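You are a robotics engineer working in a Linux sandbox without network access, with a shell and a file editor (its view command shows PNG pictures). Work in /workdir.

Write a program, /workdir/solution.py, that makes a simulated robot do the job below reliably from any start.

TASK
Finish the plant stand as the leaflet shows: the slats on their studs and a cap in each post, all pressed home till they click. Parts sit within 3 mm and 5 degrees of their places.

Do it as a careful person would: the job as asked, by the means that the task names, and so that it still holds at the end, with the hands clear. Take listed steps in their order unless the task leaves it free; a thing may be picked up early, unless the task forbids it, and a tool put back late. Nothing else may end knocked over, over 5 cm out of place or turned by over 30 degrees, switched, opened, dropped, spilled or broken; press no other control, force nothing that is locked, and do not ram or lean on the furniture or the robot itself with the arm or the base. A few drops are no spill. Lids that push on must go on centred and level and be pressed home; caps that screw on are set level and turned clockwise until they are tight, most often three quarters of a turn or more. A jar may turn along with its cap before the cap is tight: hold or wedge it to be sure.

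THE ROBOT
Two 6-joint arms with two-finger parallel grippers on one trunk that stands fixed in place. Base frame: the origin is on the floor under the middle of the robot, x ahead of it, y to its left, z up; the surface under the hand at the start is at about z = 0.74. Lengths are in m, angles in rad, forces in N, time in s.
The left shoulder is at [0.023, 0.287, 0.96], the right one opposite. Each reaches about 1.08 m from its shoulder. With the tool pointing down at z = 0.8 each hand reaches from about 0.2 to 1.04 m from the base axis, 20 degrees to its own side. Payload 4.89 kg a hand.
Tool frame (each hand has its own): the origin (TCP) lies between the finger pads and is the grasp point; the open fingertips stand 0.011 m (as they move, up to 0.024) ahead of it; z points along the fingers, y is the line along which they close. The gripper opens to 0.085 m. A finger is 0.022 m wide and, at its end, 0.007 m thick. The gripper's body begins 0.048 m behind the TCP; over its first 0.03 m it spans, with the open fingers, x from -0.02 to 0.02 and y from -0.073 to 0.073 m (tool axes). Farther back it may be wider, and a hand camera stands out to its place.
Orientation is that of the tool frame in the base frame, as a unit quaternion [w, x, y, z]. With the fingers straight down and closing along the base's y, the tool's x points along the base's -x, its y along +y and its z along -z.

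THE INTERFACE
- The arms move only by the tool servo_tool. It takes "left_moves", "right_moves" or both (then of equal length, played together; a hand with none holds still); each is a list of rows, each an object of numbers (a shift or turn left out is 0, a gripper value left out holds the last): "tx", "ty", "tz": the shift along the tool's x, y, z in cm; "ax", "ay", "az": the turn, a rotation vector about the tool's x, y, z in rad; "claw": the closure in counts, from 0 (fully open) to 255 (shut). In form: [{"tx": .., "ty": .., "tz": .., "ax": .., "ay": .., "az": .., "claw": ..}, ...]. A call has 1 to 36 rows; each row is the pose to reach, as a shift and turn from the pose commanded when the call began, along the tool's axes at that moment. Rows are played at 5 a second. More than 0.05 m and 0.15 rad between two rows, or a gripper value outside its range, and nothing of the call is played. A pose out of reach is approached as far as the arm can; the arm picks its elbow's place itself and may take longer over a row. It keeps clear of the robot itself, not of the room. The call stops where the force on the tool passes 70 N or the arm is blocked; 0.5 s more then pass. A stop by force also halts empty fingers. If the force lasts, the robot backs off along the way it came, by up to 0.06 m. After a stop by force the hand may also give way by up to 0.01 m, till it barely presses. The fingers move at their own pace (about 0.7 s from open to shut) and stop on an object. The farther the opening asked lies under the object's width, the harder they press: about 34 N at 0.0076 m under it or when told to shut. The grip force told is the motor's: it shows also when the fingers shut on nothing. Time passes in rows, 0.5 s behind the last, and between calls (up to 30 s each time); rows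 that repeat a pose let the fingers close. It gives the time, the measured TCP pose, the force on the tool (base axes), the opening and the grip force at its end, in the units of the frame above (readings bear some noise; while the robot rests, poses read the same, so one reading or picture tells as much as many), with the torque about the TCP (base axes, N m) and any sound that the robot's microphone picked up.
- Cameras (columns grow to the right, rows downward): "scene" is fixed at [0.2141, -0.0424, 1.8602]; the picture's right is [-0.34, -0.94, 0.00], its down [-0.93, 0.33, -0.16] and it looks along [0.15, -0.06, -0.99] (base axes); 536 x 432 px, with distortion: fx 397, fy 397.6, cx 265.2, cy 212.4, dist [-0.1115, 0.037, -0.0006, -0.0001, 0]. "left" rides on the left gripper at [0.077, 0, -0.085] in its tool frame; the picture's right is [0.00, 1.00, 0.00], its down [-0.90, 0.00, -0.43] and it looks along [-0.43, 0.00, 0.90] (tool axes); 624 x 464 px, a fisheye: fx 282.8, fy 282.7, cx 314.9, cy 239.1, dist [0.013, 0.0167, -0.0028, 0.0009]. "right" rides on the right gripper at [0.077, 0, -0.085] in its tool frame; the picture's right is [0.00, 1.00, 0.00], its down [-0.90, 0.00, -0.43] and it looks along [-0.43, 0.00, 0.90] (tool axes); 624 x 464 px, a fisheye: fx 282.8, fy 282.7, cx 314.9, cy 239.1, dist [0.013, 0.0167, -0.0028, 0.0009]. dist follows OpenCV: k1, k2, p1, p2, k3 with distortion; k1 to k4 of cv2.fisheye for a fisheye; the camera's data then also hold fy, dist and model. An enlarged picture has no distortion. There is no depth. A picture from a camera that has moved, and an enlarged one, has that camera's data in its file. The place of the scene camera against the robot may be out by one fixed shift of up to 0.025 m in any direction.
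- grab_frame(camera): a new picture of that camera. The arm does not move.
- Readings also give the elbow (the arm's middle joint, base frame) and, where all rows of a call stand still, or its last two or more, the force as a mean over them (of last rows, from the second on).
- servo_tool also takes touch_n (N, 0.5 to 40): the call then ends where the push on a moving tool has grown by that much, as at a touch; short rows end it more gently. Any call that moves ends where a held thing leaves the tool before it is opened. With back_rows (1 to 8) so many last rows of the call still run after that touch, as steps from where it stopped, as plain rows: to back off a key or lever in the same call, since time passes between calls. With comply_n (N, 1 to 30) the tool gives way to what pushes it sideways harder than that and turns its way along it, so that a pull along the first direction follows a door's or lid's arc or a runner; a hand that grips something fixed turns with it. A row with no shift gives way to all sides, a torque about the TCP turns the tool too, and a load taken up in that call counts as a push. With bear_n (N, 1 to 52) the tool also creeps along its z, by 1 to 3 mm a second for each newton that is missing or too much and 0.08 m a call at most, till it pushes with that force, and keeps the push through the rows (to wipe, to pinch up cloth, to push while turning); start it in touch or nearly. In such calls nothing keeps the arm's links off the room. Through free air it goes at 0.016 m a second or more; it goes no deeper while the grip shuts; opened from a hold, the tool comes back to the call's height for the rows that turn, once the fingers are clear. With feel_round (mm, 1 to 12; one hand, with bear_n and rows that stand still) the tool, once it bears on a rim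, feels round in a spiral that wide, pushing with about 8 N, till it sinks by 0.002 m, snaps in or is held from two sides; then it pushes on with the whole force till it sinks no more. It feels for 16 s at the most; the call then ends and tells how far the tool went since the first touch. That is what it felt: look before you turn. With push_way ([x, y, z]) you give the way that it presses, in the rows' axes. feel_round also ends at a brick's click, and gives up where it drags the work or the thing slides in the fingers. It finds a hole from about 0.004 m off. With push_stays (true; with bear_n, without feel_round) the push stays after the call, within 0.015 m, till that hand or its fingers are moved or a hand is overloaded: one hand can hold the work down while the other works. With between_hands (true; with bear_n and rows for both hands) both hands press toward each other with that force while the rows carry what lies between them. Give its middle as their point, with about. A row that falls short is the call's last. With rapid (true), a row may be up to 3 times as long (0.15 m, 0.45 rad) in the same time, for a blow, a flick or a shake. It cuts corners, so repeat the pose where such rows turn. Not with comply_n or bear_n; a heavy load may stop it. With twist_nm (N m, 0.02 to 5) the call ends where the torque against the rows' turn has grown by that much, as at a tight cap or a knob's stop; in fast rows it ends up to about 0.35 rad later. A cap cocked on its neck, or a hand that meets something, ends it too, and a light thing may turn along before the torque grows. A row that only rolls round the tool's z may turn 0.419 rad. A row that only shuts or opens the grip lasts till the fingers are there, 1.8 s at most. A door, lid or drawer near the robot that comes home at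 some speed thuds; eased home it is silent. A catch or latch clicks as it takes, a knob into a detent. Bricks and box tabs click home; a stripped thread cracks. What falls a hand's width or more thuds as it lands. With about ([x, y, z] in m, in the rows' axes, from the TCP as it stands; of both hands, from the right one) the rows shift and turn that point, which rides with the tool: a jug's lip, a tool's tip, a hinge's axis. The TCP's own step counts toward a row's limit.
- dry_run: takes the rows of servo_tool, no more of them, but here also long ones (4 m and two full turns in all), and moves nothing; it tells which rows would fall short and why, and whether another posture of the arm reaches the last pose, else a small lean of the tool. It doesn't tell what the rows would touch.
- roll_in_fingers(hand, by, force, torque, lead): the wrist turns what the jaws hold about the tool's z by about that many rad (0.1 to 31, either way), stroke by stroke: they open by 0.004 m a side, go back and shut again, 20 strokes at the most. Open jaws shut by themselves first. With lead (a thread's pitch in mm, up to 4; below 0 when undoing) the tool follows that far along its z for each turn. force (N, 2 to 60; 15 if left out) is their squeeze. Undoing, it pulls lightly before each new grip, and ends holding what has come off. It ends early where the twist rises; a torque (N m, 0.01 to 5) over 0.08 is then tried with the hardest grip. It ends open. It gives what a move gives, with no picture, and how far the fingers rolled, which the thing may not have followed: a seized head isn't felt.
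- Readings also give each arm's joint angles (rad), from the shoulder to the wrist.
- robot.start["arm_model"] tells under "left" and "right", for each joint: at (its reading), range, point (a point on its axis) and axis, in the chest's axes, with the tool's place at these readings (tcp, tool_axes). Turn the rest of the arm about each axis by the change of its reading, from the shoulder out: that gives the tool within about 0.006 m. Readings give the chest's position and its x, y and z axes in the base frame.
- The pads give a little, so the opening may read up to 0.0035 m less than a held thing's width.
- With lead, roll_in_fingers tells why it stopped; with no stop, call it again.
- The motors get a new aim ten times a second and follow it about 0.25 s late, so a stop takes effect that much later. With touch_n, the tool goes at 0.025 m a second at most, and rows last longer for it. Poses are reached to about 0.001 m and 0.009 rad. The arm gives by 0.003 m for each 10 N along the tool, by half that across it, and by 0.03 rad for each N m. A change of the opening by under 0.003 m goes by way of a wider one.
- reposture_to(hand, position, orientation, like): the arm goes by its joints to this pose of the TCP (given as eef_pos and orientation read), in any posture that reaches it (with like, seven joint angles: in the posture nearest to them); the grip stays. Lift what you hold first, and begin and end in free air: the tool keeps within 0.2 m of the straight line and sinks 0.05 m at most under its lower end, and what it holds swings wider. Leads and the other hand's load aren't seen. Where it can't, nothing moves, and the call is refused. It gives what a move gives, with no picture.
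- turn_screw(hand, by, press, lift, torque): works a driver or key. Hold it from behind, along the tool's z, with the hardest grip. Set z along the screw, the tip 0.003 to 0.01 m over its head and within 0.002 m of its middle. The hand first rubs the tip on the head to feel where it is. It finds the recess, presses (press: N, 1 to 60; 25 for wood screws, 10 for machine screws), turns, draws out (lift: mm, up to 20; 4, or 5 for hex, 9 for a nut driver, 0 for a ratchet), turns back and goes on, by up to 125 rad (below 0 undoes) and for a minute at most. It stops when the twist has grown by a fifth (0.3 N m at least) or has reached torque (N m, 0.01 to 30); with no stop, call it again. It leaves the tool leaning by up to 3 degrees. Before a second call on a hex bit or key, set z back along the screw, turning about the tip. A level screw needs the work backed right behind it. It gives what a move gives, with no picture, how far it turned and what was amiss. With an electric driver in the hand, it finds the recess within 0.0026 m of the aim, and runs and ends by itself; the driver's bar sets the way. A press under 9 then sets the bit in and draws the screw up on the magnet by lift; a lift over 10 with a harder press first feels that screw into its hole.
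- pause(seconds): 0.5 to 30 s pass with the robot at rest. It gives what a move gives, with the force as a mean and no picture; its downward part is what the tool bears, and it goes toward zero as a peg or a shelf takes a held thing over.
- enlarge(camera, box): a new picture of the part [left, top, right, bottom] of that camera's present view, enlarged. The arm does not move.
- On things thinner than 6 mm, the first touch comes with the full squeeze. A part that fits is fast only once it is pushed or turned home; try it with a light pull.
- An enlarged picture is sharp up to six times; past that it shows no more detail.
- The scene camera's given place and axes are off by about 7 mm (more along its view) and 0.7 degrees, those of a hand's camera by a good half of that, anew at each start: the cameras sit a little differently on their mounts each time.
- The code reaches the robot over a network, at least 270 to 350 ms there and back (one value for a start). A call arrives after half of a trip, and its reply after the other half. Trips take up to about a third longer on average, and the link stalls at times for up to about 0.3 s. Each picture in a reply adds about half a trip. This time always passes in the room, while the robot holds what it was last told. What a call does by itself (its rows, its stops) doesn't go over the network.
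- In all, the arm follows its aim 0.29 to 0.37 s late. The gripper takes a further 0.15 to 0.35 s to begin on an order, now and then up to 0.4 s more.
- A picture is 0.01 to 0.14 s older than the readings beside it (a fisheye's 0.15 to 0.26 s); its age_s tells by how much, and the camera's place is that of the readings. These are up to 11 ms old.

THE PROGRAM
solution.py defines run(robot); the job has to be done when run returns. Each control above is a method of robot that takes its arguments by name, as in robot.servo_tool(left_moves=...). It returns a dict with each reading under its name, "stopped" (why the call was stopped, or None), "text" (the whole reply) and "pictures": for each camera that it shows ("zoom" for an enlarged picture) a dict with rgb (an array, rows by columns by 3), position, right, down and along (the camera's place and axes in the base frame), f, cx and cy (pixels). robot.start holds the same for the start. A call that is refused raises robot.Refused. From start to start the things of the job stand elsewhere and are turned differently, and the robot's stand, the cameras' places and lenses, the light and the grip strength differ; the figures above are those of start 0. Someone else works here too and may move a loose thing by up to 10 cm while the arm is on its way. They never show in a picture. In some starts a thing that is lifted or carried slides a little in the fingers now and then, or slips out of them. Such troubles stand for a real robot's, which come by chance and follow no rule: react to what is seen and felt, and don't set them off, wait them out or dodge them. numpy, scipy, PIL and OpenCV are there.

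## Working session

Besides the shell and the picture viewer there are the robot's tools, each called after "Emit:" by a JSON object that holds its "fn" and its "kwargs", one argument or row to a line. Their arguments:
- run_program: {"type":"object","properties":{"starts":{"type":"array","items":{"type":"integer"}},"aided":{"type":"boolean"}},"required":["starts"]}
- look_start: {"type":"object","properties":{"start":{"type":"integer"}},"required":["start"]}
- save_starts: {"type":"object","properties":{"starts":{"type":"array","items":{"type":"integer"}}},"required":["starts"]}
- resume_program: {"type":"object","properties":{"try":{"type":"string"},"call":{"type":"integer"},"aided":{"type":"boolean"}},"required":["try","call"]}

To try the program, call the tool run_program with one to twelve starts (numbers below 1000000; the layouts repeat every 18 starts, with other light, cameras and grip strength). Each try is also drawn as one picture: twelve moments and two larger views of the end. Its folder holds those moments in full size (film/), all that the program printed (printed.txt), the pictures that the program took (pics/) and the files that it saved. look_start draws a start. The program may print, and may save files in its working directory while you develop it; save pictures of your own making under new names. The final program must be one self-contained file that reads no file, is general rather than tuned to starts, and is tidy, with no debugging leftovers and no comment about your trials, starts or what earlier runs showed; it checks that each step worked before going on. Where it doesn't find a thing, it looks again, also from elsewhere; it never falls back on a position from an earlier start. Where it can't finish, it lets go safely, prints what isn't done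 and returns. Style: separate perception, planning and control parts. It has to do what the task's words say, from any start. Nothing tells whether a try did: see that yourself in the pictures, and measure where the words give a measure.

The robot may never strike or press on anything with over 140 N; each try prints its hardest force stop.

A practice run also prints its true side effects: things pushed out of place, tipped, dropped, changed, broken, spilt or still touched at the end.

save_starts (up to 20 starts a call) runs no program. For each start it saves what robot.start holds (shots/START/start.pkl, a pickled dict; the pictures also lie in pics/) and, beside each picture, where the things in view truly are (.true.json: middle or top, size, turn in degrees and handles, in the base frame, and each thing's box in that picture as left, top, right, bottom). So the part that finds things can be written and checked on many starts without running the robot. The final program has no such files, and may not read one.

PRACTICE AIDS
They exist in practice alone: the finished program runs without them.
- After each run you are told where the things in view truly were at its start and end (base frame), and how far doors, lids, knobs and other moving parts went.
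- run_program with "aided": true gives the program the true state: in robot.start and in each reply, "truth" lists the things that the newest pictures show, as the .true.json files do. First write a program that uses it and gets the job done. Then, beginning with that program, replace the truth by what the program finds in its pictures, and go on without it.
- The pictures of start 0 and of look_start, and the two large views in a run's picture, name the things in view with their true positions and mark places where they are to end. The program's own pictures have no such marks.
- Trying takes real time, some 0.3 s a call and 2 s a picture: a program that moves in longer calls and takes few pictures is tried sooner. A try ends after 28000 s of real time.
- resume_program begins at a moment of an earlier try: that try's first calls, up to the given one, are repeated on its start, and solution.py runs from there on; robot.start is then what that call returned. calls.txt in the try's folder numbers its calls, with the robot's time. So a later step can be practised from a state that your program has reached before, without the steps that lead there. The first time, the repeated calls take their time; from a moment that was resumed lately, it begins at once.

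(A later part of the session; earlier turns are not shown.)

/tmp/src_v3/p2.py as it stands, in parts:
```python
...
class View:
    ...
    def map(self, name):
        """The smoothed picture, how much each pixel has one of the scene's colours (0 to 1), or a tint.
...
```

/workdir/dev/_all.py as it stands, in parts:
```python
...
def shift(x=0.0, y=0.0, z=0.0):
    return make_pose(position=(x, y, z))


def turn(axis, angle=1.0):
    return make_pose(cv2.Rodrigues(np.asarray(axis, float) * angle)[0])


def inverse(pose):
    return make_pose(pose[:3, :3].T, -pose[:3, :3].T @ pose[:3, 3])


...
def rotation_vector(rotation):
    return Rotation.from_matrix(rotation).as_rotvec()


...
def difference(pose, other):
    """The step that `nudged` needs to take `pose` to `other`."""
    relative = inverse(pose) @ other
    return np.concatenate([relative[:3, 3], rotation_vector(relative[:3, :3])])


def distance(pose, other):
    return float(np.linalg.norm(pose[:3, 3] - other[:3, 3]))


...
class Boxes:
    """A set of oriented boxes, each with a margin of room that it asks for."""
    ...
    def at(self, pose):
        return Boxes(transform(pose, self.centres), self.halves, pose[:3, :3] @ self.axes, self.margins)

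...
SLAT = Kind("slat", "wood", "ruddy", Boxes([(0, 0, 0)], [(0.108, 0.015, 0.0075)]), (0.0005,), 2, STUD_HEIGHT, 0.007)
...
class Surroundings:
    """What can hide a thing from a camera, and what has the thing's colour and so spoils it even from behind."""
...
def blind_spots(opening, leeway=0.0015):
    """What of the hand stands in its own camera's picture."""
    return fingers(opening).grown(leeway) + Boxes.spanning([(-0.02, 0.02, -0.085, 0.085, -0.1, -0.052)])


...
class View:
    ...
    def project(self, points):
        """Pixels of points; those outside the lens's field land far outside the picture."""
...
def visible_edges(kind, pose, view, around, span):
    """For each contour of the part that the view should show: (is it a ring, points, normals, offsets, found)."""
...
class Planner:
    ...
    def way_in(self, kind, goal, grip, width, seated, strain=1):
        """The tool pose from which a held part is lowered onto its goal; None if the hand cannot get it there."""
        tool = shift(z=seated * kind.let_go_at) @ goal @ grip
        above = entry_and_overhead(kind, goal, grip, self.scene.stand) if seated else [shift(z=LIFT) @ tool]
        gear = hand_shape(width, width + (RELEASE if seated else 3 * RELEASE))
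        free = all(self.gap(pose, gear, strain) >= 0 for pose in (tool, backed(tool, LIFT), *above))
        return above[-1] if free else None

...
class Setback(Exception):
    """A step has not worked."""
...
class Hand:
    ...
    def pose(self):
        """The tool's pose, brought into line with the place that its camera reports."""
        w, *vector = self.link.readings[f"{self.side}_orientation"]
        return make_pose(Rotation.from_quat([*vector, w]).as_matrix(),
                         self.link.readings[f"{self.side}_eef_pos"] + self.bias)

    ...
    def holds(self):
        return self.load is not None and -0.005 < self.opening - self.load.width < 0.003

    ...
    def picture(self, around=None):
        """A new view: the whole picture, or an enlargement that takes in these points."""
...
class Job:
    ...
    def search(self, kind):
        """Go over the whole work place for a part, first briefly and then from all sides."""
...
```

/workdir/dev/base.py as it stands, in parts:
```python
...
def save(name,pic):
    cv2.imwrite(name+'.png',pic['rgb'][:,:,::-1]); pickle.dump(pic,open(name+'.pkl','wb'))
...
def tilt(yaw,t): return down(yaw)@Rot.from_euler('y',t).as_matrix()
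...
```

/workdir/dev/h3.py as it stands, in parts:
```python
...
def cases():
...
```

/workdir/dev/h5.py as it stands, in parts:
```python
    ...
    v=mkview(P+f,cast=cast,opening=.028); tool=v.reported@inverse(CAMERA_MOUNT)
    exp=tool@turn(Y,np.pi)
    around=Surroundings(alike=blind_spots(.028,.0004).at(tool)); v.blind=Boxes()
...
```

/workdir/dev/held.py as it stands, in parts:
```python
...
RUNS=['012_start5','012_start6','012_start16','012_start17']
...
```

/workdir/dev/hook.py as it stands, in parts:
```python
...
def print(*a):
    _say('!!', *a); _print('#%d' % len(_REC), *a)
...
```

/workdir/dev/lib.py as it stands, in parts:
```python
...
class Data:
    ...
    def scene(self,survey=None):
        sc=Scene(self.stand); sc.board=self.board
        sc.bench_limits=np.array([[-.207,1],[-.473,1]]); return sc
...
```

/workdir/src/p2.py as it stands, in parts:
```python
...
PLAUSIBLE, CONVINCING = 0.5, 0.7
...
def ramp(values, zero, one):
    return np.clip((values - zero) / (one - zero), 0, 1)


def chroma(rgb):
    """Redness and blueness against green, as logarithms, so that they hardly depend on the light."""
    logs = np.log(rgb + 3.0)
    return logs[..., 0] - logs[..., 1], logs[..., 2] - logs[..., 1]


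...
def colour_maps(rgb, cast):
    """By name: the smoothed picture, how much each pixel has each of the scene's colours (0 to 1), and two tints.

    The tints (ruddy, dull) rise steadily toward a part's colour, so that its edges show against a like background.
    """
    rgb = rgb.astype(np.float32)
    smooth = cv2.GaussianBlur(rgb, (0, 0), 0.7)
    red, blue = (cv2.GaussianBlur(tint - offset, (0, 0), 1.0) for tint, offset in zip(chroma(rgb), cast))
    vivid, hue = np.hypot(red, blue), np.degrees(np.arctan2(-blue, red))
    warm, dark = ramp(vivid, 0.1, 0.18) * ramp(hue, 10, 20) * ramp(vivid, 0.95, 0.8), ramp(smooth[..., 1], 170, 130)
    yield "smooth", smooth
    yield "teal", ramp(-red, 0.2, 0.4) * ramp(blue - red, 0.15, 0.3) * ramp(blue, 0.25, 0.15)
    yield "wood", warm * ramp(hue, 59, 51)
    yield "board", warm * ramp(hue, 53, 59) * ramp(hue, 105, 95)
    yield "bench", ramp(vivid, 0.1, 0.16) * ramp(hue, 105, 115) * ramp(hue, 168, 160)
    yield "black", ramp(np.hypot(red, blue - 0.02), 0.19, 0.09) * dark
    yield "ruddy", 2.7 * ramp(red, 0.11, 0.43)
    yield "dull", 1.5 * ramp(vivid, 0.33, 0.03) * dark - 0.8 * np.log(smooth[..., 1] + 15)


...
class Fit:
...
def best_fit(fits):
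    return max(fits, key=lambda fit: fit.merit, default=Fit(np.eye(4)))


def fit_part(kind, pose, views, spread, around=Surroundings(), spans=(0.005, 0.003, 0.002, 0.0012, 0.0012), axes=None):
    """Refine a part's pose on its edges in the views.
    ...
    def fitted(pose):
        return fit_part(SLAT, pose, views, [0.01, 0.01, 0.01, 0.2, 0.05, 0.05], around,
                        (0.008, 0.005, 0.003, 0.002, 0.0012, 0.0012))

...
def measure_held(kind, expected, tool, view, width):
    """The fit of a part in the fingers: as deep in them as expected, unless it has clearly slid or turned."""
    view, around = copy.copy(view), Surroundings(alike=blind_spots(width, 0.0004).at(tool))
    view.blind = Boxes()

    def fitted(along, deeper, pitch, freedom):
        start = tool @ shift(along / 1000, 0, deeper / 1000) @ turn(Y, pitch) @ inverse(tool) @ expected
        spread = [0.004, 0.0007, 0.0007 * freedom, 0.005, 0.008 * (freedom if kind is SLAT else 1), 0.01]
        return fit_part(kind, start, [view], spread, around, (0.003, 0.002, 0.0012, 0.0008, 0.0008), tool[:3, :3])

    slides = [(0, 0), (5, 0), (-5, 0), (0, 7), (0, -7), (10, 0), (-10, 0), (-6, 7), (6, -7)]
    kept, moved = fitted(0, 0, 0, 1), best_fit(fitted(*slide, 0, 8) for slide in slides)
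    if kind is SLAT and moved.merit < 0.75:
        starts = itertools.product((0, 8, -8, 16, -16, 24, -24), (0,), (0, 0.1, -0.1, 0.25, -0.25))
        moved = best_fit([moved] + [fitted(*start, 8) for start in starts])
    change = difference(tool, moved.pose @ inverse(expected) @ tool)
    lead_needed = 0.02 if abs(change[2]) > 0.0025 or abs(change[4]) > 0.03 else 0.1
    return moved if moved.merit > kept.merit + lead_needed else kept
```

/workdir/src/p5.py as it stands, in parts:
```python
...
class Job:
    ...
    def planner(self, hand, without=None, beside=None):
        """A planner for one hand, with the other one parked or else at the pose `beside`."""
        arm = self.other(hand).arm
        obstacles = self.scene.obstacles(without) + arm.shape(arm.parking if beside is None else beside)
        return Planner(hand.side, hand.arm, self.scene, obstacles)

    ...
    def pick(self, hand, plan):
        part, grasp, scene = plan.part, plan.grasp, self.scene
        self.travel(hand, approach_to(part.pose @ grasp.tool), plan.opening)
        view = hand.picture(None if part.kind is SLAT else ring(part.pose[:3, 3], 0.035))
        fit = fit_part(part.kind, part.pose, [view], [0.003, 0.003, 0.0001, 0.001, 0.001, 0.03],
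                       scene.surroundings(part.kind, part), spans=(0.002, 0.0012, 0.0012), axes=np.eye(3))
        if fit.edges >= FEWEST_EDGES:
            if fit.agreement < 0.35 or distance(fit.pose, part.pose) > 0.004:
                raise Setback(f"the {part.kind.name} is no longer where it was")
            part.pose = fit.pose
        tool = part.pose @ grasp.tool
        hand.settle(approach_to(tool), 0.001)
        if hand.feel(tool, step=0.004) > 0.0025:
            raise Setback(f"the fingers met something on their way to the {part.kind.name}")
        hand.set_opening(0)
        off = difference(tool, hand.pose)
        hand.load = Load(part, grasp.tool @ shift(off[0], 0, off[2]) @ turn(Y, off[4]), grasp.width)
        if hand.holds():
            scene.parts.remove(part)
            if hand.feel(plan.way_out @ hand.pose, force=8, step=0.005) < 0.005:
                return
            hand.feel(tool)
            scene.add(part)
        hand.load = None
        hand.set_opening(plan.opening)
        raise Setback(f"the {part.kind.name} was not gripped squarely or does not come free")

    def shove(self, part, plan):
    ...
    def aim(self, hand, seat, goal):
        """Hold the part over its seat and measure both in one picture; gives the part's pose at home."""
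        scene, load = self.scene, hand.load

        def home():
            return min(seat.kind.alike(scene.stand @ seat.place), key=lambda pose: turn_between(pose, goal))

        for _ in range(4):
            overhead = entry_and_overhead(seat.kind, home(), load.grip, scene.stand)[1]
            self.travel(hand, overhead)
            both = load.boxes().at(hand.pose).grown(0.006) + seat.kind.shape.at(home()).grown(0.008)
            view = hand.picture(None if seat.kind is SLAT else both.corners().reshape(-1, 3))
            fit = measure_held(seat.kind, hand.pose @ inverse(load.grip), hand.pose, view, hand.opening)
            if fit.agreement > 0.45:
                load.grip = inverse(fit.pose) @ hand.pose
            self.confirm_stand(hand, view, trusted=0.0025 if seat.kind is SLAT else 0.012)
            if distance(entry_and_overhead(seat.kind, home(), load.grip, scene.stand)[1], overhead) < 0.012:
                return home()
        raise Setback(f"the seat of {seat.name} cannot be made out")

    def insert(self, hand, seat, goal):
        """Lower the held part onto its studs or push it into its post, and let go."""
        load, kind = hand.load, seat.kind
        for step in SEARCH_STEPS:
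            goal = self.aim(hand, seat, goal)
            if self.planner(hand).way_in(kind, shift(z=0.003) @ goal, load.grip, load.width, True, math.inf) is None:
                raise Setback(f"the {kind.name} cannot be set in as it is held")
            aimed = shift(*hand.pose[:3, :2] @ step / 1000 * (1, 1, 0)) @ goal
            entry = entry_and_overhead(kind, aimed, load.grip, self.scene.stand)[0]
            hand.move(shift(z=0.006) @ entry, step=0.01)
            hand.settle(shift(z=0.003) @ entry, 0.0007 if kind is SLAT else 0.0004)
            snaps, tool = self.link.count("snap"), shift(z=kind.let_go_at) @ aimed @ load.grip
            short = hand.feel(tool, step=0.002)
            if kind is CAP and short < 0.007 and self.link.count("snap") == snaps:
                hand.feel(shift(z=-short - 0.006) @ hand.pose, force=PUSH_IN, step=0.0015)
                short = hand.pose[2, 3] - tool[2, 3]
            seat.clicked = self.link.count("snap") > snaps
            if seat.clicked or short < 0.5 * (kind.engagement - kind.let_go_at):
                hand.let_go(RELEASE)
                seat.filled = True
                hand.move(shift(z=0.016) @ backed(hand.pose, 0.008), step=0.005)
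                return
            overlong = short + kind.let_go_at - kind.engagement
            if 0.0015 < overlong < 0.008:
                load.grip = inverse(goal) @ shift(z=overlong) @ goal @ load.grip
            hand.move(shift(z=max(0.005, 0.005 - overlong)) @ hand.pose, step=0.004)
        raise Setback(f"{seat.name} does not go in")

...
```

```bash
cd /workdir; cp -r src /tmp/src_v4; python3 - <<'EOF'
import re
p='src/p2.py'; s=open(p).read()
old=s[s.index("    def fitted(along, deeper, pitch, freedom):"):s.index("    change = difference(tool, moved.pose")]
new='''    def fitted(slide, pitch, freedom):
        start = tool @ turn(Y, pitch) @ inverse(tool) @ shift(*slide) @ expected
        spread = [0.004, 0.0007, 0.0007 * freedom, 0.005, 0.008 * (freedom if kind is SLAT else 1), 0.01]
        return fit_part(kind, start, [view], spread, around, (0.003, 0.002, 0.0012, 0.0008, 0.0008), tool[:3, :3])

    slides = np.array([(0, 0), (5, 0), (-5, 0), (0, 7), (0, -7), (10, 0), (-10, 0), (-6, 7), (6, -7)]) / 1000
    kept, moved = fitted((0, 0, 0), 0, 1), best_fit(fitted(tool[:3, [0, 2]] @ slide, 0, 8) for slide in slides)
    for reach, enough in ((24, 0.75), (104, 0.62)) if kind is SLAT else ():
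        if moved.merit < enough or moved.ring_agreement < 0.45:
            starts = itertools.product(range(-reach, reach + 1, 8), (0, 0.1, -0.1, 0.25, -0.25))
            fits = (fitted(slide / 1000 * expected[:3, 0], pitch, 8) for slide, pitch in starts)
            moved = best_fit([moved, *(fit for fit in fits if fit.ring_agreement > 0.3)])
'''
s=s.replace(old,new); open(p,'w').write(s)
EOF
cat > dev/h6.py <<'EOF'
from h3 import *
import held
held.RUNS[:]=['012_start5','012_start6','012_start16','012_start17','013_start1','013_start11','013_start16','014_start38','014_start44','014_start45','014_start51']
C=[c for c in cases() if c['kind'] is SLAT]
print(len(C))
k=int(sys.argv[1])
for off in [0,-70,40,-35,100,60][k::2]:
    E=[]; t=time.time()
    for c in C[::1 if off==0 else 3]:
        tool=c['tool']; exp=c['true']@shift(x=off/1000)
        f=measure_held(SLAT,exp,tool,c['view'],c['w'])
        e=np.r_[(f.pose-c['true'])[:3,3]@tool[:3,:3]*1000,np.degrees(rotation_vector(f.pose[:3,:3]@c['true'][:3,:3].T)@tool[:3,:3])[1],f.agreement,f.ring_agreement,f.merit]; E.append(e)
        if abs(e[0])>3.5 or abs(e[2])>4: print('  ',c['run'],c['n'],e.round(2))
    E=np.array(E); print(off,len(E),'p90',np.percentile(np.abs(E[:,:4]),90,axis=0).round(2),'max',np.abs(E[:,:4]).max(0).round(1),'min',E[:,4:].min(0).round(2),'%.1fs each'%((time.time()-t)/len(E)),flush=True)
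EOF
python3 dev/h6.py 0 > /tmp/h6a.txt 2>&1 & sleep 2; python3 dev/h6.py 1 > /tmp/h6b.txt 2>&1; wait; cat /tmp/h6a.txt /tmp/h6b.txt
```

```text
88
   013_start11 68 [  0.22   0.03 -12.66  -8.48   0.8    0.69   0.88]
0 88 p90 [0.96 0.81 0.82 0.29] max [ 2.1  1.2 12.7  8.5] min [0.59 0.5  0.66] 0.2s each
   012_start5 151 [-11.15  -1.1    3.39   2.39   0.63   0.48   0.63]
   012_start6 66 [ -0.21   0.12 -12.71  -8.59   0.84   1.     0.95]
   012_start17 166 [-6.21 -0.04  0.97  0.88  0.7   0.56  0.73]
40 30 p90 [1.33 0.75 1.61 0.91] max [11.1  1.1 12.7  8.6] min [0.59 0.48 0.63] 2.3s each
100 30 p90 [1.12 0.78 1.3  0.42] max [2.  0.9 1.7 0.8] min [0.61 0.5  0.68] 2.3s each
88
   012_start6 66 [ -0.16   0.14 -13.13  -8.73   0.86   1.     0.98]
-70 30 p90 [1.02 0.74 1.47 0.59] max [ 2.   0.9 13.1  8.7] min [0.59 0.5  0.67] 2.3s each
   012_start5 70 [-0.04 -0.76 -4.43 -3.67  0.72  0.56  0.73]
   012_start17 277 [-0.13 -0.41 -4.6  -3.49  0.75  0.54  0.78]
-35 30 p90 [0.95 0.78 1.91 1.56] max [1.4 1.  4.6 3.7] min [0.6  0.5  0.67] 0.6s each
60 30 p90 [1.12 0.78 1.3  0.62] max [2.  0.9 1.8 1.1] min [0.61 0.5  0.68] 2.3s each
```

```bash
cd /workdir; python3 - <<'EOF'
p='src/p2.py'; s=open(p).read()
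s=s.replace("""            moved = best_fit([moved, *(fit for fit in fits if fit.ring_agreement > 0.3)])
""","""            moved = max(moved, *fits, key=lambda fit: fit.merit * math.sqrt(fit.edges))
""")
open(p,'w').write(s)
EOF
python3 dev/h6.py 0 > /tmp/h6a.txt 2>&1 & sleep 2; python3 dev/h6.py 1 > /tmp/h6b.txt 2>&1; wait; cat /tmp/h6a.txt /tmp/h6b.txt; sed -i 's/exp=tool@turn(Y,np.pi)/exp=tool@shift(z=.0185)@turn(Y,np.pi)/' dev/h5.py;  python3 dev/h5.py | grep held
```

```text
88
   013_start11 68 [0.57 0.32 6.15 3.62 0.78 0.58 0.8 ]
0 88 p90 [0.96 0.81 0.82 0.29] max [2.1 1.2 6.1 3.6] min [0.59 0.5  0.66] 0.2s each
   012_start5 151 [-11.15  -1.1    3.39   2.39   0.63   0.48   0.63]
   012_start17 166 [-6.21 -0.04  0.97  0.88  0.7   0.56  0.73]
40 30 p90 [1.33 0.75 1.59 0.88] max [11.1  1.1  3.4  2.4] min [0.59 0.48 0.63] 2.2s each
100 30 p90 [1.12 0.78 1.3  0.42] max [2.  0.9 1.7 0.8] min [0.61 0.5  0.68] 2.3s each
88
-70 30 p90 [1.02 0.74 1.47 0.48] max [2.9 0.9 1.6 0.8] min [0.59 0.5  0.67] 2.2s each
   012_start5 70 [-0.04 -0.76 -4.43 -3.67  0.72  0.56  0.73]
   012_start17 277 [-0.13 -0.41 -4.6  -3.49  0.75  0.54  0.78]
-35 30 p90 [0.95 0.78 1.91 1.19] max [1.4 1.  4.6 3.7] min [0.6  0.5  0.67] 0.6s each
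60 30 p90 [1.12 0.78 1.3  0.62] max [2.  0.9 1.8 1.1] min [0.61 0.5  0.68] 2.3s each
178_right.png held [-72.6699   1.542   -1.5411  -0.5055   9.1927   2.0049] 0.7721518987341772 1.0 0.9100649303980233
180_right.png held [-72.5283   1.5585  -0.5689  -0.5822  22.4017   1.6814] 0.810126582278481 1.0 0.9502111299213909
250_right.png held [ 1.8737  1.2399 -2.6542 -0.3173 -3.0671 -0.5484] 0.7142857142857143 0.5625 0.7802955131919114
279_right.png held [ 2.0292  1.618  -2.5536 -0.6847 -4.8526  5.6378] 0.8571428571428571 0.75 0.9242896912925876
217_right.png held [  8.3808   0.7521  11.6842  -0.5062 129.941   -7.4464] 0.6213592233009708 0.6041666666666666 0.6835058059551017
224_right.png held [  3.1773   0.9232  -5.8559   0.1367 223.9285  -5.3199] 0.5342465753424658 0.5 0.5866079403490875
```

```bash
cd /workdir; python3 - <<'EOF'
p='src/p2.py'; s=open(p).read()
old=s[s.index("    for reach, enough in ((24, 0.75)"):s.index("    change = difference(tool, moved.pose")]
new='''    if kind is SLAT and moved.merit < 0.75:
        starts = itertools.product(np.arange(-13, 14) * 0.008, (0, 0.1, -0.1, 0.2, -0.2, 0.32, -0.32))
        moved = max(moved, *(fitted(slide * expected[:3, 0], pitch, 8) for slide, pitch in starts),
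                    key=lambda fit: fit.merit * math.sqrt(fit.edges))
'''
s=s.replace(old,new); open(p,'w').write(s)
EOF
python3 dev/h6.py 0 > /tmp/h6a.txt 2>&1 & sleep 2; python3 dev/h6.py 1 > /tmp/h6b.txt 2>&1; wait; cat /tmp/h6a.txt /tmp/h6b.txt;  python3 dev/h5.py | grep held
```

```text
88
   013_start11 68 [0.61 0.15 6.71 3.21 0.78 0.58 0.8 ]
0 88 p90 [0.96 0.81 0.82 0.29] max [2.1 1.2 6.7 3.2] min [0.59 0.5  0.66] 0.3s each
40 30 p90 [1.07 0.75 1.59 0.6 ] max [3.5 1.  1.8 0.8] min [0.6  0.5  0.68] 2.6s each
100 30 p90 [1.12 0.78 1.47 0.5 ] max [3.  0.9 1.7 0.8] min [0.61 0.5  0.68] 2.6s each
88
-70 30 p90 [1.04 0.77 1.3  0.43] max [2.  0.9 1.6 0.9] min [0.59 0.5  0.67] 2.4s each
-35 30 p90 [1.04 0.81 1.58 0.52] max [3.3 1.  1.6 0.9] min [0.61 0.5  0.69] 2.5s each
60 30 p90 [1.12 0.78 1.47 0.52] max [3.  0.9 1.8 0.8] min [0.61 0.5  0.68] 2.6s each
178_right.png held [-72.6699   1.542   -1.5411  -0.5055   9.1927   2.0049] 0.7721518987341772 1.0 0.9100649303980233
180_right.png held [-72.5283   1.5585  -0.5689  -0.5822  22.4017   1.6814] 0.810126582278481 1.0 0.9502111299213909
250_right.png held [ 1.8737  1.2399 -2.6542 -0.3173 -3.0671 -0.5484] 0.7142857142857143 0.5625 0.7802955131919114
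279_right.png held [ 2.0292  1.618  -2.5536 -0.6847 -4.8526  5.6378] 0.8571428571428571 0.75 0.9242896912925876
217_right.png held [  4.5388   0.7586  -2.093    0.4709 283.2719  -7.6687] 0.5421686746987951 0.5 0.6020353757413321
224_right.png held [  4.1401   1.1604  -2.5824  -0.2277 181.2551  -2.8156] 0.5416666666666666 0.625 0.6197055501017913
```

```bash
cd /workdir; cat > dev/h7.py <<'EOF'
from h3 import *
import held
held.RUNS[:]=['013_start11','014_start38','012_start17','012_start5']
C=[c for c in cases() if c['kind'] is SLAT]
ims=[]
for c in C:
    v=copy.copy(c['view']); v.blind=Boxes(); tool=c['tool']; around=Surroundings(alike=blind_spots(c['w'],.0004).at(tool))
    k=fit_part(SLAT,c['true'],[v],[0.004, 0.0007, 0.0007, 0.005, 0.008, 0.01],around,(0.003, 0.002, 0.0012, 0.0008, 0.0008), tool[:3, :3])
    if k.ring_agreement<.65 and len(ims)<4:
        f=measure_held(SLAT,c['true'],tool,c['view'],c['w'])
        print(c['run'],c['n'],k.agreement,k.ring_agreement,k.edges,k.merit,'|',f.agreement,f.ring_agreement,f.edges,f.merit)
        K=4; im=cv2.resize(v.rgb,None,fx=K,fy=K,interpolation=cv2.INTER_CUBIC)
        for ring,P,N,O,F in visible_edges(SLAT,k.pose,v,around,.002):
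            for p,n,o,fo in zip(P,N,O,F):
                u=(v.project(p)+.5)*K-.5; w=(v.project(p+n*o)+.5)*K-.5
                cv2.circle(im,tuple(np.round(u).astype(int)),1,(0,0,255),-1)
                if fo: cv2.circle(im,tuple(np.round(w).astype(int)),1,(0,255,0),-1)
        ims.append(np.vstack([im[:700,1030:1490],im[1150:1850,1030:1490]]))
Image.fromarray(np.hstack(ims)).save('/tmp/a.png')
EOF
python3 dev/h7.py
```

```text
013_start11 68 0.6822429906542056 0.5 107 0.7316839754499888 | 0.7761194029850746 0.5833333333333334 134 0.8029861849015333
013_start11 94 0.7777777777777778 0.5 108 0.8240170028729678 | 0.7777777777777778 0.5 108 0.8240170028729884
013_start11 115 0.7636363636363637 0.5 110 0.8033670662569333 | 0.7636363636363637 0.5 110 0.8033670662569834
013_start11 163 0.6081081081081081 0.6041666666666666 148 0.6829654146128065 | 0.6081081081081081 0.6041666666666666 148 0.6829654146128185
```

View /tmp/a.png

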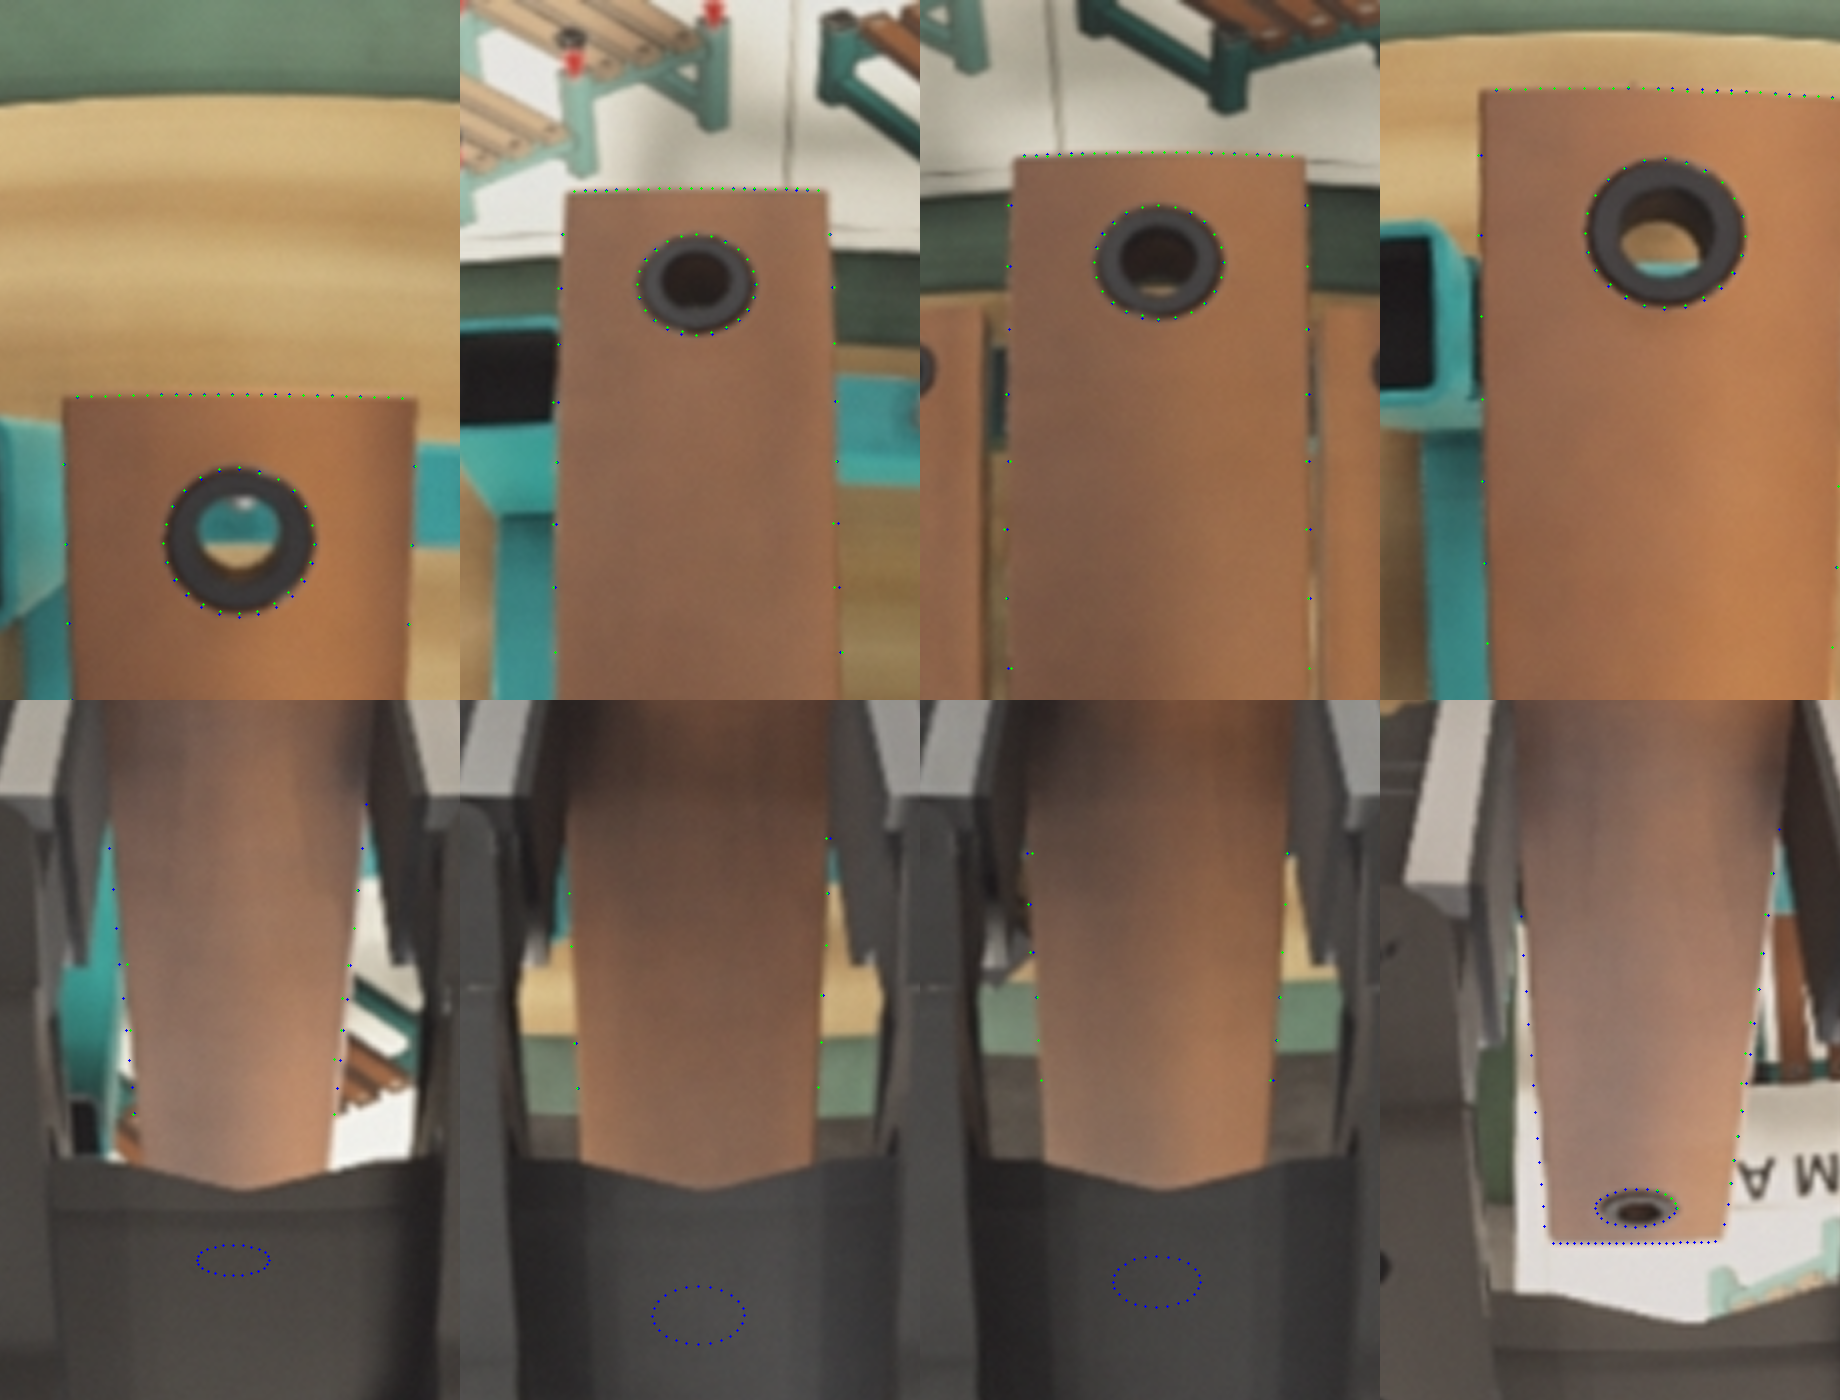

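```bash
cd /workdir; python3 - <<'EOF'
p='src/p2.py'; s=open(p).read()
old="""    view, around = copy.copy(view), Surroundings(alike=blind_spots(width, 0.0004).at(tool))
    view.blind = Boxes()
"""
new="""    view, hand = copy.copy(view), blind_spots(width, 0.0004).at(tool)
    view.blind, around = Boxes(), Surroundings(hand if kind is SLAT else Boxes(), hand)
"""
assert old in s
s=s.replace(old,new); open(p,'w').write(s)
EOF
head -30 dev/b8.py; head -40 dev/b6.py
cat > dev/h8.py <<'EOF'
from h3 import *
import held,_all
held.RUNS[:]=['012_start5','012_start6','012_start16','012_start17','013_start1','013_start11','013_start16','014_start38','014_start44','014_start45','014_start51']
C=[c for c in cases() if c['kind'] is SLAT]
cm=_all.colour_maps
def mk(zero):
    def f(rgb,cast):
        for k,v in cm(rgb,cast):
            if k=='ruddy':
                red=cv2.GaussianBlur(chroma(rgb.astype(np.float32))[0]-cast[0],(0,0),1.0); v=8.44*(0.43-zero)*ramp(red,zero,.43)
            yield k,v
    return f
for zero in map(float,sys.argv[1:]):
  _all.colour_maps=mk(zero)
  for off in [(0,0,0),(0,4,0),(2,0,.06)]:
    E=[]; t=time.time()
    for c in C:
        c['view']._maps=None
        tool=c['tool']; pad=tool@shift(z=.018); exp=shift(*tool[:3,:3]@np.array([off[0],0,off[1]])/1000)@pad@turn(Y,off[2])@inverse(pad)@c['true']
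        f=measure_held(SLAT,exp,tool,c['view'],c['w'])
        e=np.r_[(f.pose-c['true'])[:3,3]@tool[:3,:3]*1000,np.degrees(rotation_vector(f.pose[:3,:3]@c['true'][:3,:3].T)@tool[:3,:3])[1],f.agreement,f.ring_agreement,f.merit]; E.append(e)
        if abs(e[0])>3.5 or abs(e[2])>3 or abs(e[3])>1.5: print('  ',c['run'],c['n'],e.round(2))
    E=np.array(E); print(zero,off,len(E),'p90',np.percentile(np.abs(E[:,:4]),90,axis=0).round(2),'max',np.abs(E[:,:4]).max(0).round(1),'min',E[:,4:].min(0).round(2),'med',np.median(E[:,4:],0).round(2),'%.1fs each'%((time.time()-t)/len(E)),flush=True)
EOF
python3 dev/h8.py 0.11 0.06 > /tmp/h6a.txt 2>&1 & sleep 2; python3 dev/h8.py 0.02 -0.03 > /tmp/h6b.txt 2>&1; wait; cat /tmp/h6a.txt /tmp/h6b.txt
```

```text
from lib import *
import re,_all
def run_info(run):
    start,R=load_rec(run); L=open(f'/workdir/runs/{run}/log.txt').read().splitlines()
    nums=lambda t:np.array([float(x) for x in t.split()])
    mounts=[nums(re.search(r'mount\[(.*?)\]',l).group(1))/1000 for l in L if ' calibrate ' in l]
    cal={s:(m,colour_cast(fill(start['pictures'][s]))) for s,m in (('left',mounts[1]),('right',mounts[-1]))}
    st=true_stand(int(run.split('start')[1])); b=nums([re.search(r'\[(.*?)\]',l).group(1) for l in L if 'find_board' in l][0])/1000
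    return start,R,L,cal,st,st@shift(b[0],b[1])@turn(Z,b[2])
def view_of(R,n,cal):
    name,args,r=R[n-1]; side=args['camera']; p=fill(list(r['pictures'].values())[0]); tool=View(p).reported@inverse(CAMERA_MOUNT)
    w=[x[2][side+'_width'] for x in R[:n] if isinstance(x[2],dict) and side+'_width' in x[2]][-1]
    v=View(p,*cal[side],blind_spots(w).at(tool)); v.truth=r.get('truth',[]); v.tool=tool; v.side=side; v.w=w; return v
def inspections(run):
    start,R,L,cal,st,board=run_info(run); last=None
    for l in L:
        if ' measure_part ' in l and (last is None or last[0]!=l.split()[0]): last=(l.split()[0],l)
        if ' plan_transfer ' not in l: continue
        n=int(l.split()[0][1:]); ns=[]
        for k in range(n,0,-1):
            name,a,r=R[k-1]
            if name=='grab_frame' or 'touch_n' in a or len(ns)==4: break
            if name=='enlarge': ns.append(k)
        V=[view_of(R,k,cal) for k in ns]
        kind=SLAT if 'slat' in l else CAP; p=np.array([float(x) for x in re.search(r'\[(.*?)\]',last[1]).group(1).split()])/1000
        T={tuple(t['centre']):t for v in V for t in v.truth if 'slat' in t['name'] or 'cap' in t['name']}
        t=min((t for t in T.values() if kind.name in t['name']),key=lambda t:np.linalg.norm(t['centre']-p))
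        sc=Scene(st); sc.board=board; sc.bench_limits=np.array([[-.207,1],[-.473,1]])
        for s in sc.seats:
            if s.name in l: break
from lib import *
# survey benchmark
for s in [int(a) for a in sys.argv[1:]] or STARTS:
    D=Data(s); V=D.views(0,D.marks[0][1]); sc=Scene(D.stand); sc.board=D.board; t=time.time()
    sc.bench_limits=find_bench_limits(V,sc.board)
    sc.leaflet=find_leaflet(V,sc)
    update_parts(sc,V,sc.board[:3,3],.3,.6)
    got=[perr(p.kind,p.pose,D.parts) for p in sc.parts]
    bad=[(p.kind.name,p.pose[:3,3].round(3),g[1].round(1),round(g[2]),round(g[3])) for p,g in zip(sc.parts,got) if np.abs(g[1]).max()>2 or abs(g[2])>35 or p.agreement==0]
    miss=[(p.kind.name,p.pose[:3,3].round(3),round(p.pose[2,2],1)) for p in D.parts if all(g[0] is not p or np.abs(g[1]).max()>15 for g in got)]
    print(s,sc.bench_limits.ravel().round(3),len(sc.parts),'rms%.1f'%np.sqrt(np.median([g[1]@g[1] for g in got])),'%.0fs'%(time.time()-t))
    for b in bad: print('    bad',*b)
    for b in miss: print('    miss',*b)
   014_start44 143 [-0.47 -0.27 -5.8  -3.79  0.73  1.    0.86]
   014_start44 166 [-0.01 -0.39 -3.71 -2.58  0.71  0.79  0.81]
0.11 (0, 0, 0) 88 p90 [0.96 0.74 0.78 0.25] max [2.  1.2 5.8 3.8] min [0.59 0.6  0.66] med [0.87 1.   0.99] 0.3s each
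   012_start6 66 [-0.54 -0.33  3.65  0.3   0.89  1.    1.01]
   012_start6 109 [-0.42  0.43  3.66  0.26  0.9   1.    0.98]
   012_start6 142 [-0.07 -0.14  3.6   0.25  0.95  0.96  1.02]
   013_start11 68 [0.16 0.13 3.71 0.2  0.92 1.   1.  ]
   014_start38 200 [ 0.64 -0.08  3.74  0.2   0.91  1.    1.  ]
   014_start44 143 [-0.16 -0.6  -4.02 -3.35  0.76  0.96  0.86]
   014_start45 69 [ 1.56 -0.45  3.6   0.19  0.93  0.77  1.  ]
   014_start45 95 [ 0.93 -0.42  3.71  0.24  0.88  0.73  0.91]
   014_start45 120 [ 0.78 -0.18  3.66  0.13  0.82  0.73  0.88]
   014_start51 178 [-0.3   0.09  3.26  1.55  0.93  1.    1.08]
0.11 (0, 4, 0) 88 p90 [1.13 0.75 3.36 0.63] max [3.1 1.2 4.  3.3] min [0.6  0.6  0.68] med [0.88 1.   0.99] 0.3s each
   012_start6 66 [-0.48 -0.31  3.45  0.79  0.89  1.    1.02]
   012_start17 121 [-3.86 -0.82  0.32  1.    0.85  0.83  0.92]
   013_start11 68 [ 0.24 -0.08  2.3   1.57  0.92  1.    1.04]
   014_start38 200 [0.5  0.03 4.14 1.37 0.95 1.   1.05]
   014_start44 143 [-0.38 -0.48 -4.1  -2.97  0.74  0.89  0.84]
   014_start45 95 [ 0.04 -0.42  3.24  1.74  0.88  0.66  0.93]
   014_start51 178 [-0.29  0.11  3.3   1.61  0.92  1.    1.07]
0.11 (2, 0, 0.06) 88 p90 [1.11 0.75 2.01 0.8 ] max [3.9 1.2 4.1 3. ] min [0.6  0.6  0.68] med [0.88 0.98 0.99] 0.3s each
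   014_start44 166 [-0.05 -0.24 -4.22 -2.79  0.77  0.9   0.88]
0.06 (0, 0, 0) 88 p90 [1.03 0.76 0.76 0.27] max [2.6 1.2 4.2 2.8] min [0.77 0.68 0.85] med [0.95 1.   1.05] 0.2s each
   012_start6 66 [-0.54 -0.37  3.55  0.29  0.96  1.    1.08]
   012_start6 109 [-0.43  0.44  3.61  0.26  0.97  1.    1.04]
   012_start17 148 [-4.07 -0.69  1.04  0.81  0.97  1.    1.05]
   012_start17 166 [-3.77 -0.01  0.71  0.18  0.96  0.96  1.02]
   013_start11 68 [ 0.16 -0.11  3.66  0.19  0.97  1.    1.05]
   013_start11 115 [ 1.45 -0.25  3.67  0.19  0.97  1.    1.05]
   014_start38 200 [0.64 0.02 3.74 0.21 0.97 1.   1.05]
   014_start45 69 [ 1.55 -0.43  3.6   0.18  0.93  0.77  1.  ]
   014_start45 95 [ 0.94 -0.44  3.77  0.25  0.87  0.73  0.91]
   014_start51 178 [-0.4  -0.13  3.57  0.16  0.98  1.    1.05]
0.06 (0, 4, 0) 88 p90 [1.35 0.84 2.32 0.62] max [4.1 1.3 3.8 1.4] min [0.76 0.73 0.85] med [0.96 1.   1.06] 0.2s each
   012_start17 157 [-4.   -0.53  1.05  1.08  0.98  1.    1.05]
   014_start45 95 [ 0.18 -0.42  3.25  1.48  0.88  0.69  0.93]
0.06 (2, 0, 0.06) 88 p90 [1.19 0.85 1.79 0.77] max [4.  1.2 3.2 1.5] min [0.75 0.69 0.85] med [0.96 1.   1.06] 0.2s each
   014_start38 147 [ 0.86  0.06 -1.71 -1.92  0.98  1.    1.08]
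0.02 (0, 0, 0) 88 p90 [0.91 0.84 0.76 0.27] max [2.  1.2 1.7 1.9] min [0.72 0.68 0.82] med [0.96 1.   1.06] 0.2s each
   012_start6 66 [-0.54 -0.41  3.49  0.27  0.97  1.    1.09]
   012_start17 166 [-3.72  0.    0.66  0.2   0.96  0.96  1.02]
   013_start11 68 [ 0.16 -0.15  3.64  0.2   0.98  1.    1.06]
0.02 (0, 4, 0) 88 p90 [1.09 0.85 1.71 0.66] max [3.7 1.3 3.6 1.5] min [0.77 0.84 0.83] med [0.96 1.   1.06] 0.2s each
   012_start17 157 [-3.78 -0.53  0.98  1.04  0.96  0.92  1.03]
   012_start17 166 [-4.6  -0.02  0.77  0.44  0.96  0.96  1.02]
0.02 (2, 0, 0.06) 88 p90 [1.17 0.86 1.56 0.59] max [4.6 1.2 2.2 1.3] min [0.74 0.85 0.84] med [0.96 1.   1.06] 0.2s each
   014_start38 147 [ 0.85  0.07 -1.81 -1.94  0.98  1.    1.08]
-0.03 (0, 0, 0) 88 p90 [0.93 0.86 0.8  0.27] max [2.1 1.2 1.8 1.9] min [0.69 0.68 0.78] med [0.96 1.   1.06] 0.2s each
   012_start6 66 [-0.53 -0.36  3.54  0.3   0.96  1.    1.07]
   012_start17 166 [-3.73 -0.01  0.71  0.17  0.96  0.96  1.02]
   013_start11 68 [ 0.16 -0.16  3.65  0.2   0.97  1.    1.04]
   014_start38 200 [ 0.64 -0.03  3.7   0.19  0.97  1.    1.05]
-0.03 (0, 4, 0) 88 p90 [1.09 0.86 1.59 0.65] max [3.7 1.3 3.7 1.4] min [0.71 0.84 0.81] med [0.97 1.   1.06] 0.2s each
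   012_start17 157 [-3.91 -0.53  1.    1.07  0.96  0.92  1.03]
   013_start11 68 [ 0.24 -0.11  2.35  1.51  0.98  1.    1.1 ]
-0.03 (2, 0, 0.06) 88 p90 [1.21 0.88 1.56 0.68] max [3.9 1.3 2.3 1.5] min [0.71 0.86 0.81] med [0.96 1.   1.06] 0.2s each
```

```bash
cd /workdir; sed -n 30,80p dev/b8.py; (python3 dev/b8.py > /tmp/b8_old.txt 2>&1 &) ; python3 dev/b6.py > /tmp/b6_old.txt 2>&1; sleep 20; tail -25 /tmp/b8_old.txt; cat /tmp/b6_old.txt
```

```text
            if s.name in l: break
            s.filled=True
        sc.parts=[true_part(u) for u in T.values() if u is not t and u['centre'][2]<.8]
        yield n,sc,t,true_part(t),V
if __name__=='__main__':
  for run in sys.argv[1:]:
    for n,sc,t,part,V in inspections(run):
        ar=sc.surroundings(part.kind); near=shift(.001,-.001,0)@part.pose; pt=part.boxes().centres.mean(0)
        f=measure_part(sc,Part(part.kind,near),V); _,d,tilt,yaw=perr(part.kind,f.pose,[part])
        extra=''
        if part.kind is CAP:
            a,b=measure_cap(V,pt,sc.supports(),ar),fit_cap(near,V,ar,True); extra='level %.2f/%.2f t%.0f askew %.2f/%.2f t%.0f'%(a.agreement,a.merit,np.degrees(angle_between(a.pose[:3,2],Z)),b.agreement,b.merit,np.degrees(angle_between(b.pose[:3,2],Z)))
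        print(run[4:],n,part.kind.name,len(V),'truetilt',t['tilt'],'ag%.2f'%f.agreement,d.round(1),'tilt%.1f'%np.degrees(angle_between(f.pose[:3,2],Z)),'yaw%.1f'%yaw,extra)
2 [-0.208  1.    -0.47   1.   ] 12 rms1.0 17s
5 [-0.206  1.    -0.47   1.   ] 12 rms0.6 17s
9 [-0.208  1.    -0.472  1.   ] 12 rms0.6 16s
11 [-0.206  1.    -0.47   0.544] 12 rms1.3 17s
    bad cap [ 0.275 -0.233  0.757] [ 0.5  0.9 -1.5] -77 0
17 [-0.206  1.    -0.47   0.544] 12 rms0.8 18s
    bad slat [ 0.49  -0.334  0.757] [ 0.2  0.9 -0. ] 180 180
21 [-0.206  1.    -0.472  1.   ] 12 rms0.6 15s
24 [-0.206  1.    -0.47   0.542] 12 rms1.2 15s
26 [-0.206  1.    -0.468  1.   ] 12 rms0.9 14s
33 [-0.206  1.    -0.472  0.546] 12 rms0.7 18s
```

```bash
cd /workdir; R="012_start5 012_start6 012_start16 012_start17 013_start1 013_start11 013_start16 014_start38 014_start44 014_start45 014_start51"
sed -i "s/for n,sc,t,part,V in inspections(run):\$/for n,sc,t,part,V in (i for i in inspections(run) if os.environ.get('K','') in i[3].kind.name):/" dev/b8.py
K=slat python3 dev/b8.py $R > /tmp/b8_old.txt 2>&1
sed -i 's/yield "ruddy", 2.7 \* ramp(red, 0.11, 0.43)/yield "ruddy", 3.5 * ramp(red, 0.02, 0.43)/' src/p2.py; grep -n '"ruddy"' src/p2.py
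python3 dev/b6.py > /tmp/b6_new.txt 2>&1 & sleep 3; K=slat python3 dev/b8.py $R > /tmp/b8_new.txt 2>&1; wait; cat /tmp/b6_new.txt
python3 - <<'EOF'
import re,numpy as np
for f in 'old','new':
    E=[]
    for l in open(f'/tmp/b8_{f}.txt'):
        m=re.search(r'truetilt (\S+) ag(\S+) \[(.*?)\] tilt(\S+) yaw(\S+)',l)
        if not m: print(l.rstrip()); continue
        E.append([float(m[2]),*map(float,m[3].split()),abs(float(m[4])-float(m[1])),float(m[5])])
        if E[-1][0]<.7 or np.abs(E[-1][1:4]).max()>2 or E[-1][4]>2: print('  ',l.rstrip())
    E=np.array(E); print(f,len(E),'ag med/min',np.median(E[:,0]),E[:,0].min(),'p90',np.percentile(np.abs(E[:,1:]),90,axis=0))
EOF
```

```text
44:    yield "ruddy", 3.5 * ramp(red, 0.02, 0.43)
2 [-0.208  1.    -0.47   1.   ] 12 rms1.0 18s
5 [-0.206  1.    -0.47   1.   ] 12 rms0.6 16s
9 [-0.208  1.    -0.472  1.   ] 12 rms0.6 16s
11 [-0.206  1.    -0.47   0.544] 12 rms1.3 18s
    bad cap [ 0.275 -0.233  0.757] [ 0.5  0.9 -1.5] -77 0
17 [-0.206  1.    -0.47   0.544] 12 rms0.9 21s
    bad slat [ 0.49  -0.334  0.757] [ 0.1  1.  -0. ] 180 180
21 [-0.206  1.    -0.472  1.   ] 12 rms0.6 17s
24 [-0.206  1.    -0.47   0.542] 12 rms1.2 16s
26 [-0.206  1.    -0.468  1.   ] 12 rms0.9 13s
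33 [-0.206  1.    -0.472  0.546] 12 rms0.7 20s
old 74 ag med/min 0.9 0.75 p90 [1.  0.9 0.7 0.  0.4]
new 74 ag med/min 0.9 0.81 p90 [1.  0.9 0.7 0.  0.4]
```

```bash
cd /workdir; python3 - <<'EOF'
p='src/p2.py'; s=open(p).read()
s=s.replace("if kind is SLAT and moved.merit < 0.75:","if kind is SLAT and moved.merit < 0.88:")
s=s.replace('''"""The fit of a part in the fingers: as deep in them as expected, unless it has clearly slid or turned."""''',
'''"""The fit of a part in the fingers: about where it is expected, unless it has clearly slid or turned."""''')
open(p,'w').write(s)
p='src/p5.py'; s=open(p).read()
s=s.replace('''        if hand.holds():
            scene.parts.remove(part)
''','''        if hand.holds() and not (part.kind is SLAT and self.is_held_elsewhere(hand)):
            scene.parts.remove(part)
''')
s=s.replace('''        raise Setback(f"the {part.kind.name} was not gripped squarely or does not come free")
''','''        raise Setback(f"the {part.kind.name} was not gripped as planned or does not come free")

    def is_held_elsewhere(self, hand):
        """Whether a picture shows the fingers at another place along the slat than the one planned."""
        planned = hand.pose @ inverse(hand.load.grip)
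        fit = measure_held(SLAT, planned, hand.pose, hand.picture(), hand.opening)
        return fit.ring_agreement > PLAUSIBLE and distance(fit.pose, planned) > 0.015
''')
s=s.replace('''            if self.planner(hand).way_in(kind, shift(z=0.003) @ goal, load.grip, load.width, True, math.inf) is None:
                raise''','''            above = self.planner(hand).way_in(kind, shift(z=0.003) @ goal, load.grip, load.width, True, math.inf)
            if above is None or abs(load.grip[0, 3]) > 0.055:
                raise''')
s=s.replace("if fit.agreement > 0.45:\n                load.grip","if fit.agreement > (PLAUSIBLE if seat.kind is SLAT else 0.45):\n                load.grip") if False else s
open(p,'w').write(s)
EOF
python3 dev/h6.py 0 > /tmp/h6a.txt 2>&1 & sleep 2; python3 dev/h6.py 1 > /tmp/h6b.txt 2>&1; wait; cat /tmp/h6a.txt /tmp/h6b.txt;  python3 dev/h5.py | grep held; dev/build.sh 900
```

```text
88
0 88 p90 [0.91 0.85 0.76 0.28] max [2.  1.2 1.7 1.9] min [0.73 0.68 0.83] 0.2s each
   012_start17 166 [-4.5  -0.01  0.8   0.38  0.96  0.96  1.02]
40 30 p90 [1.02 0.77 1.84 0.63] max [4.5 1.  2.7 1.5] min [0.76 0.88 0.85] 3.0s each
100 30 p90 [1.07 0.76 1.83 0.56] max [3.3 1.  2.3 0.7] min [0.74 0.88 0.84] 2.8s each
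88
   012_start17 166 [-5.16 -0.02  0.94  0.53  0.96  0.96  1.01]
-70 30 p90 [1.1  0.77 1.83 0.55] max [5.2 1.  2.2 1.3] min [0.73 0.88 0.83] 2.8s each
-35 30 p90 [1.03 0.79 1.88 0.54] max [3.4 1.  2.3 0.8] min [0.73 0.88 0.83] 2.7s each
60 30 p90 [1.07 0.76 1.85 0.56] max [3.3 1.  2.3 1. ] min [0.74 0.88 0.84] 3.1s each
178_right.png held [-72.5169   1.5419  -1.5648  -0.5795  10.6137   1.9566] 0.8481012658227848 1.0 0.9725623831901529
180_right.png held [-72.4673   1.5835  -1.0185  -0.4288  17.9824   1.34  ] 0.8481012658227848 1.0 0.9873865667874275
250_right.png held [ 1.8541  1.6568 -2.3531 -0.5238 -7.532   4.5271] 1.0 1.0 1.1168070246567563
279_right.png held [ 2.0169  1.5528 -2.6036 -0.6092 -5.557   4.7106] 0.9789473684210527 1.0 1.0861861620558053
217_right.png held [  4.1736   1.4074  -3.2304  -0.6024 294.0584   0.4349] 0.7168674698795181 0.6875 0.7748513825053833
224_right.png held [  4.156    1.4985  -2.6306  -0.6229 177.7594   1.6425] 0.916083916083916 0.8958333333333334 0.9981161320381672
2211 solution.py
```

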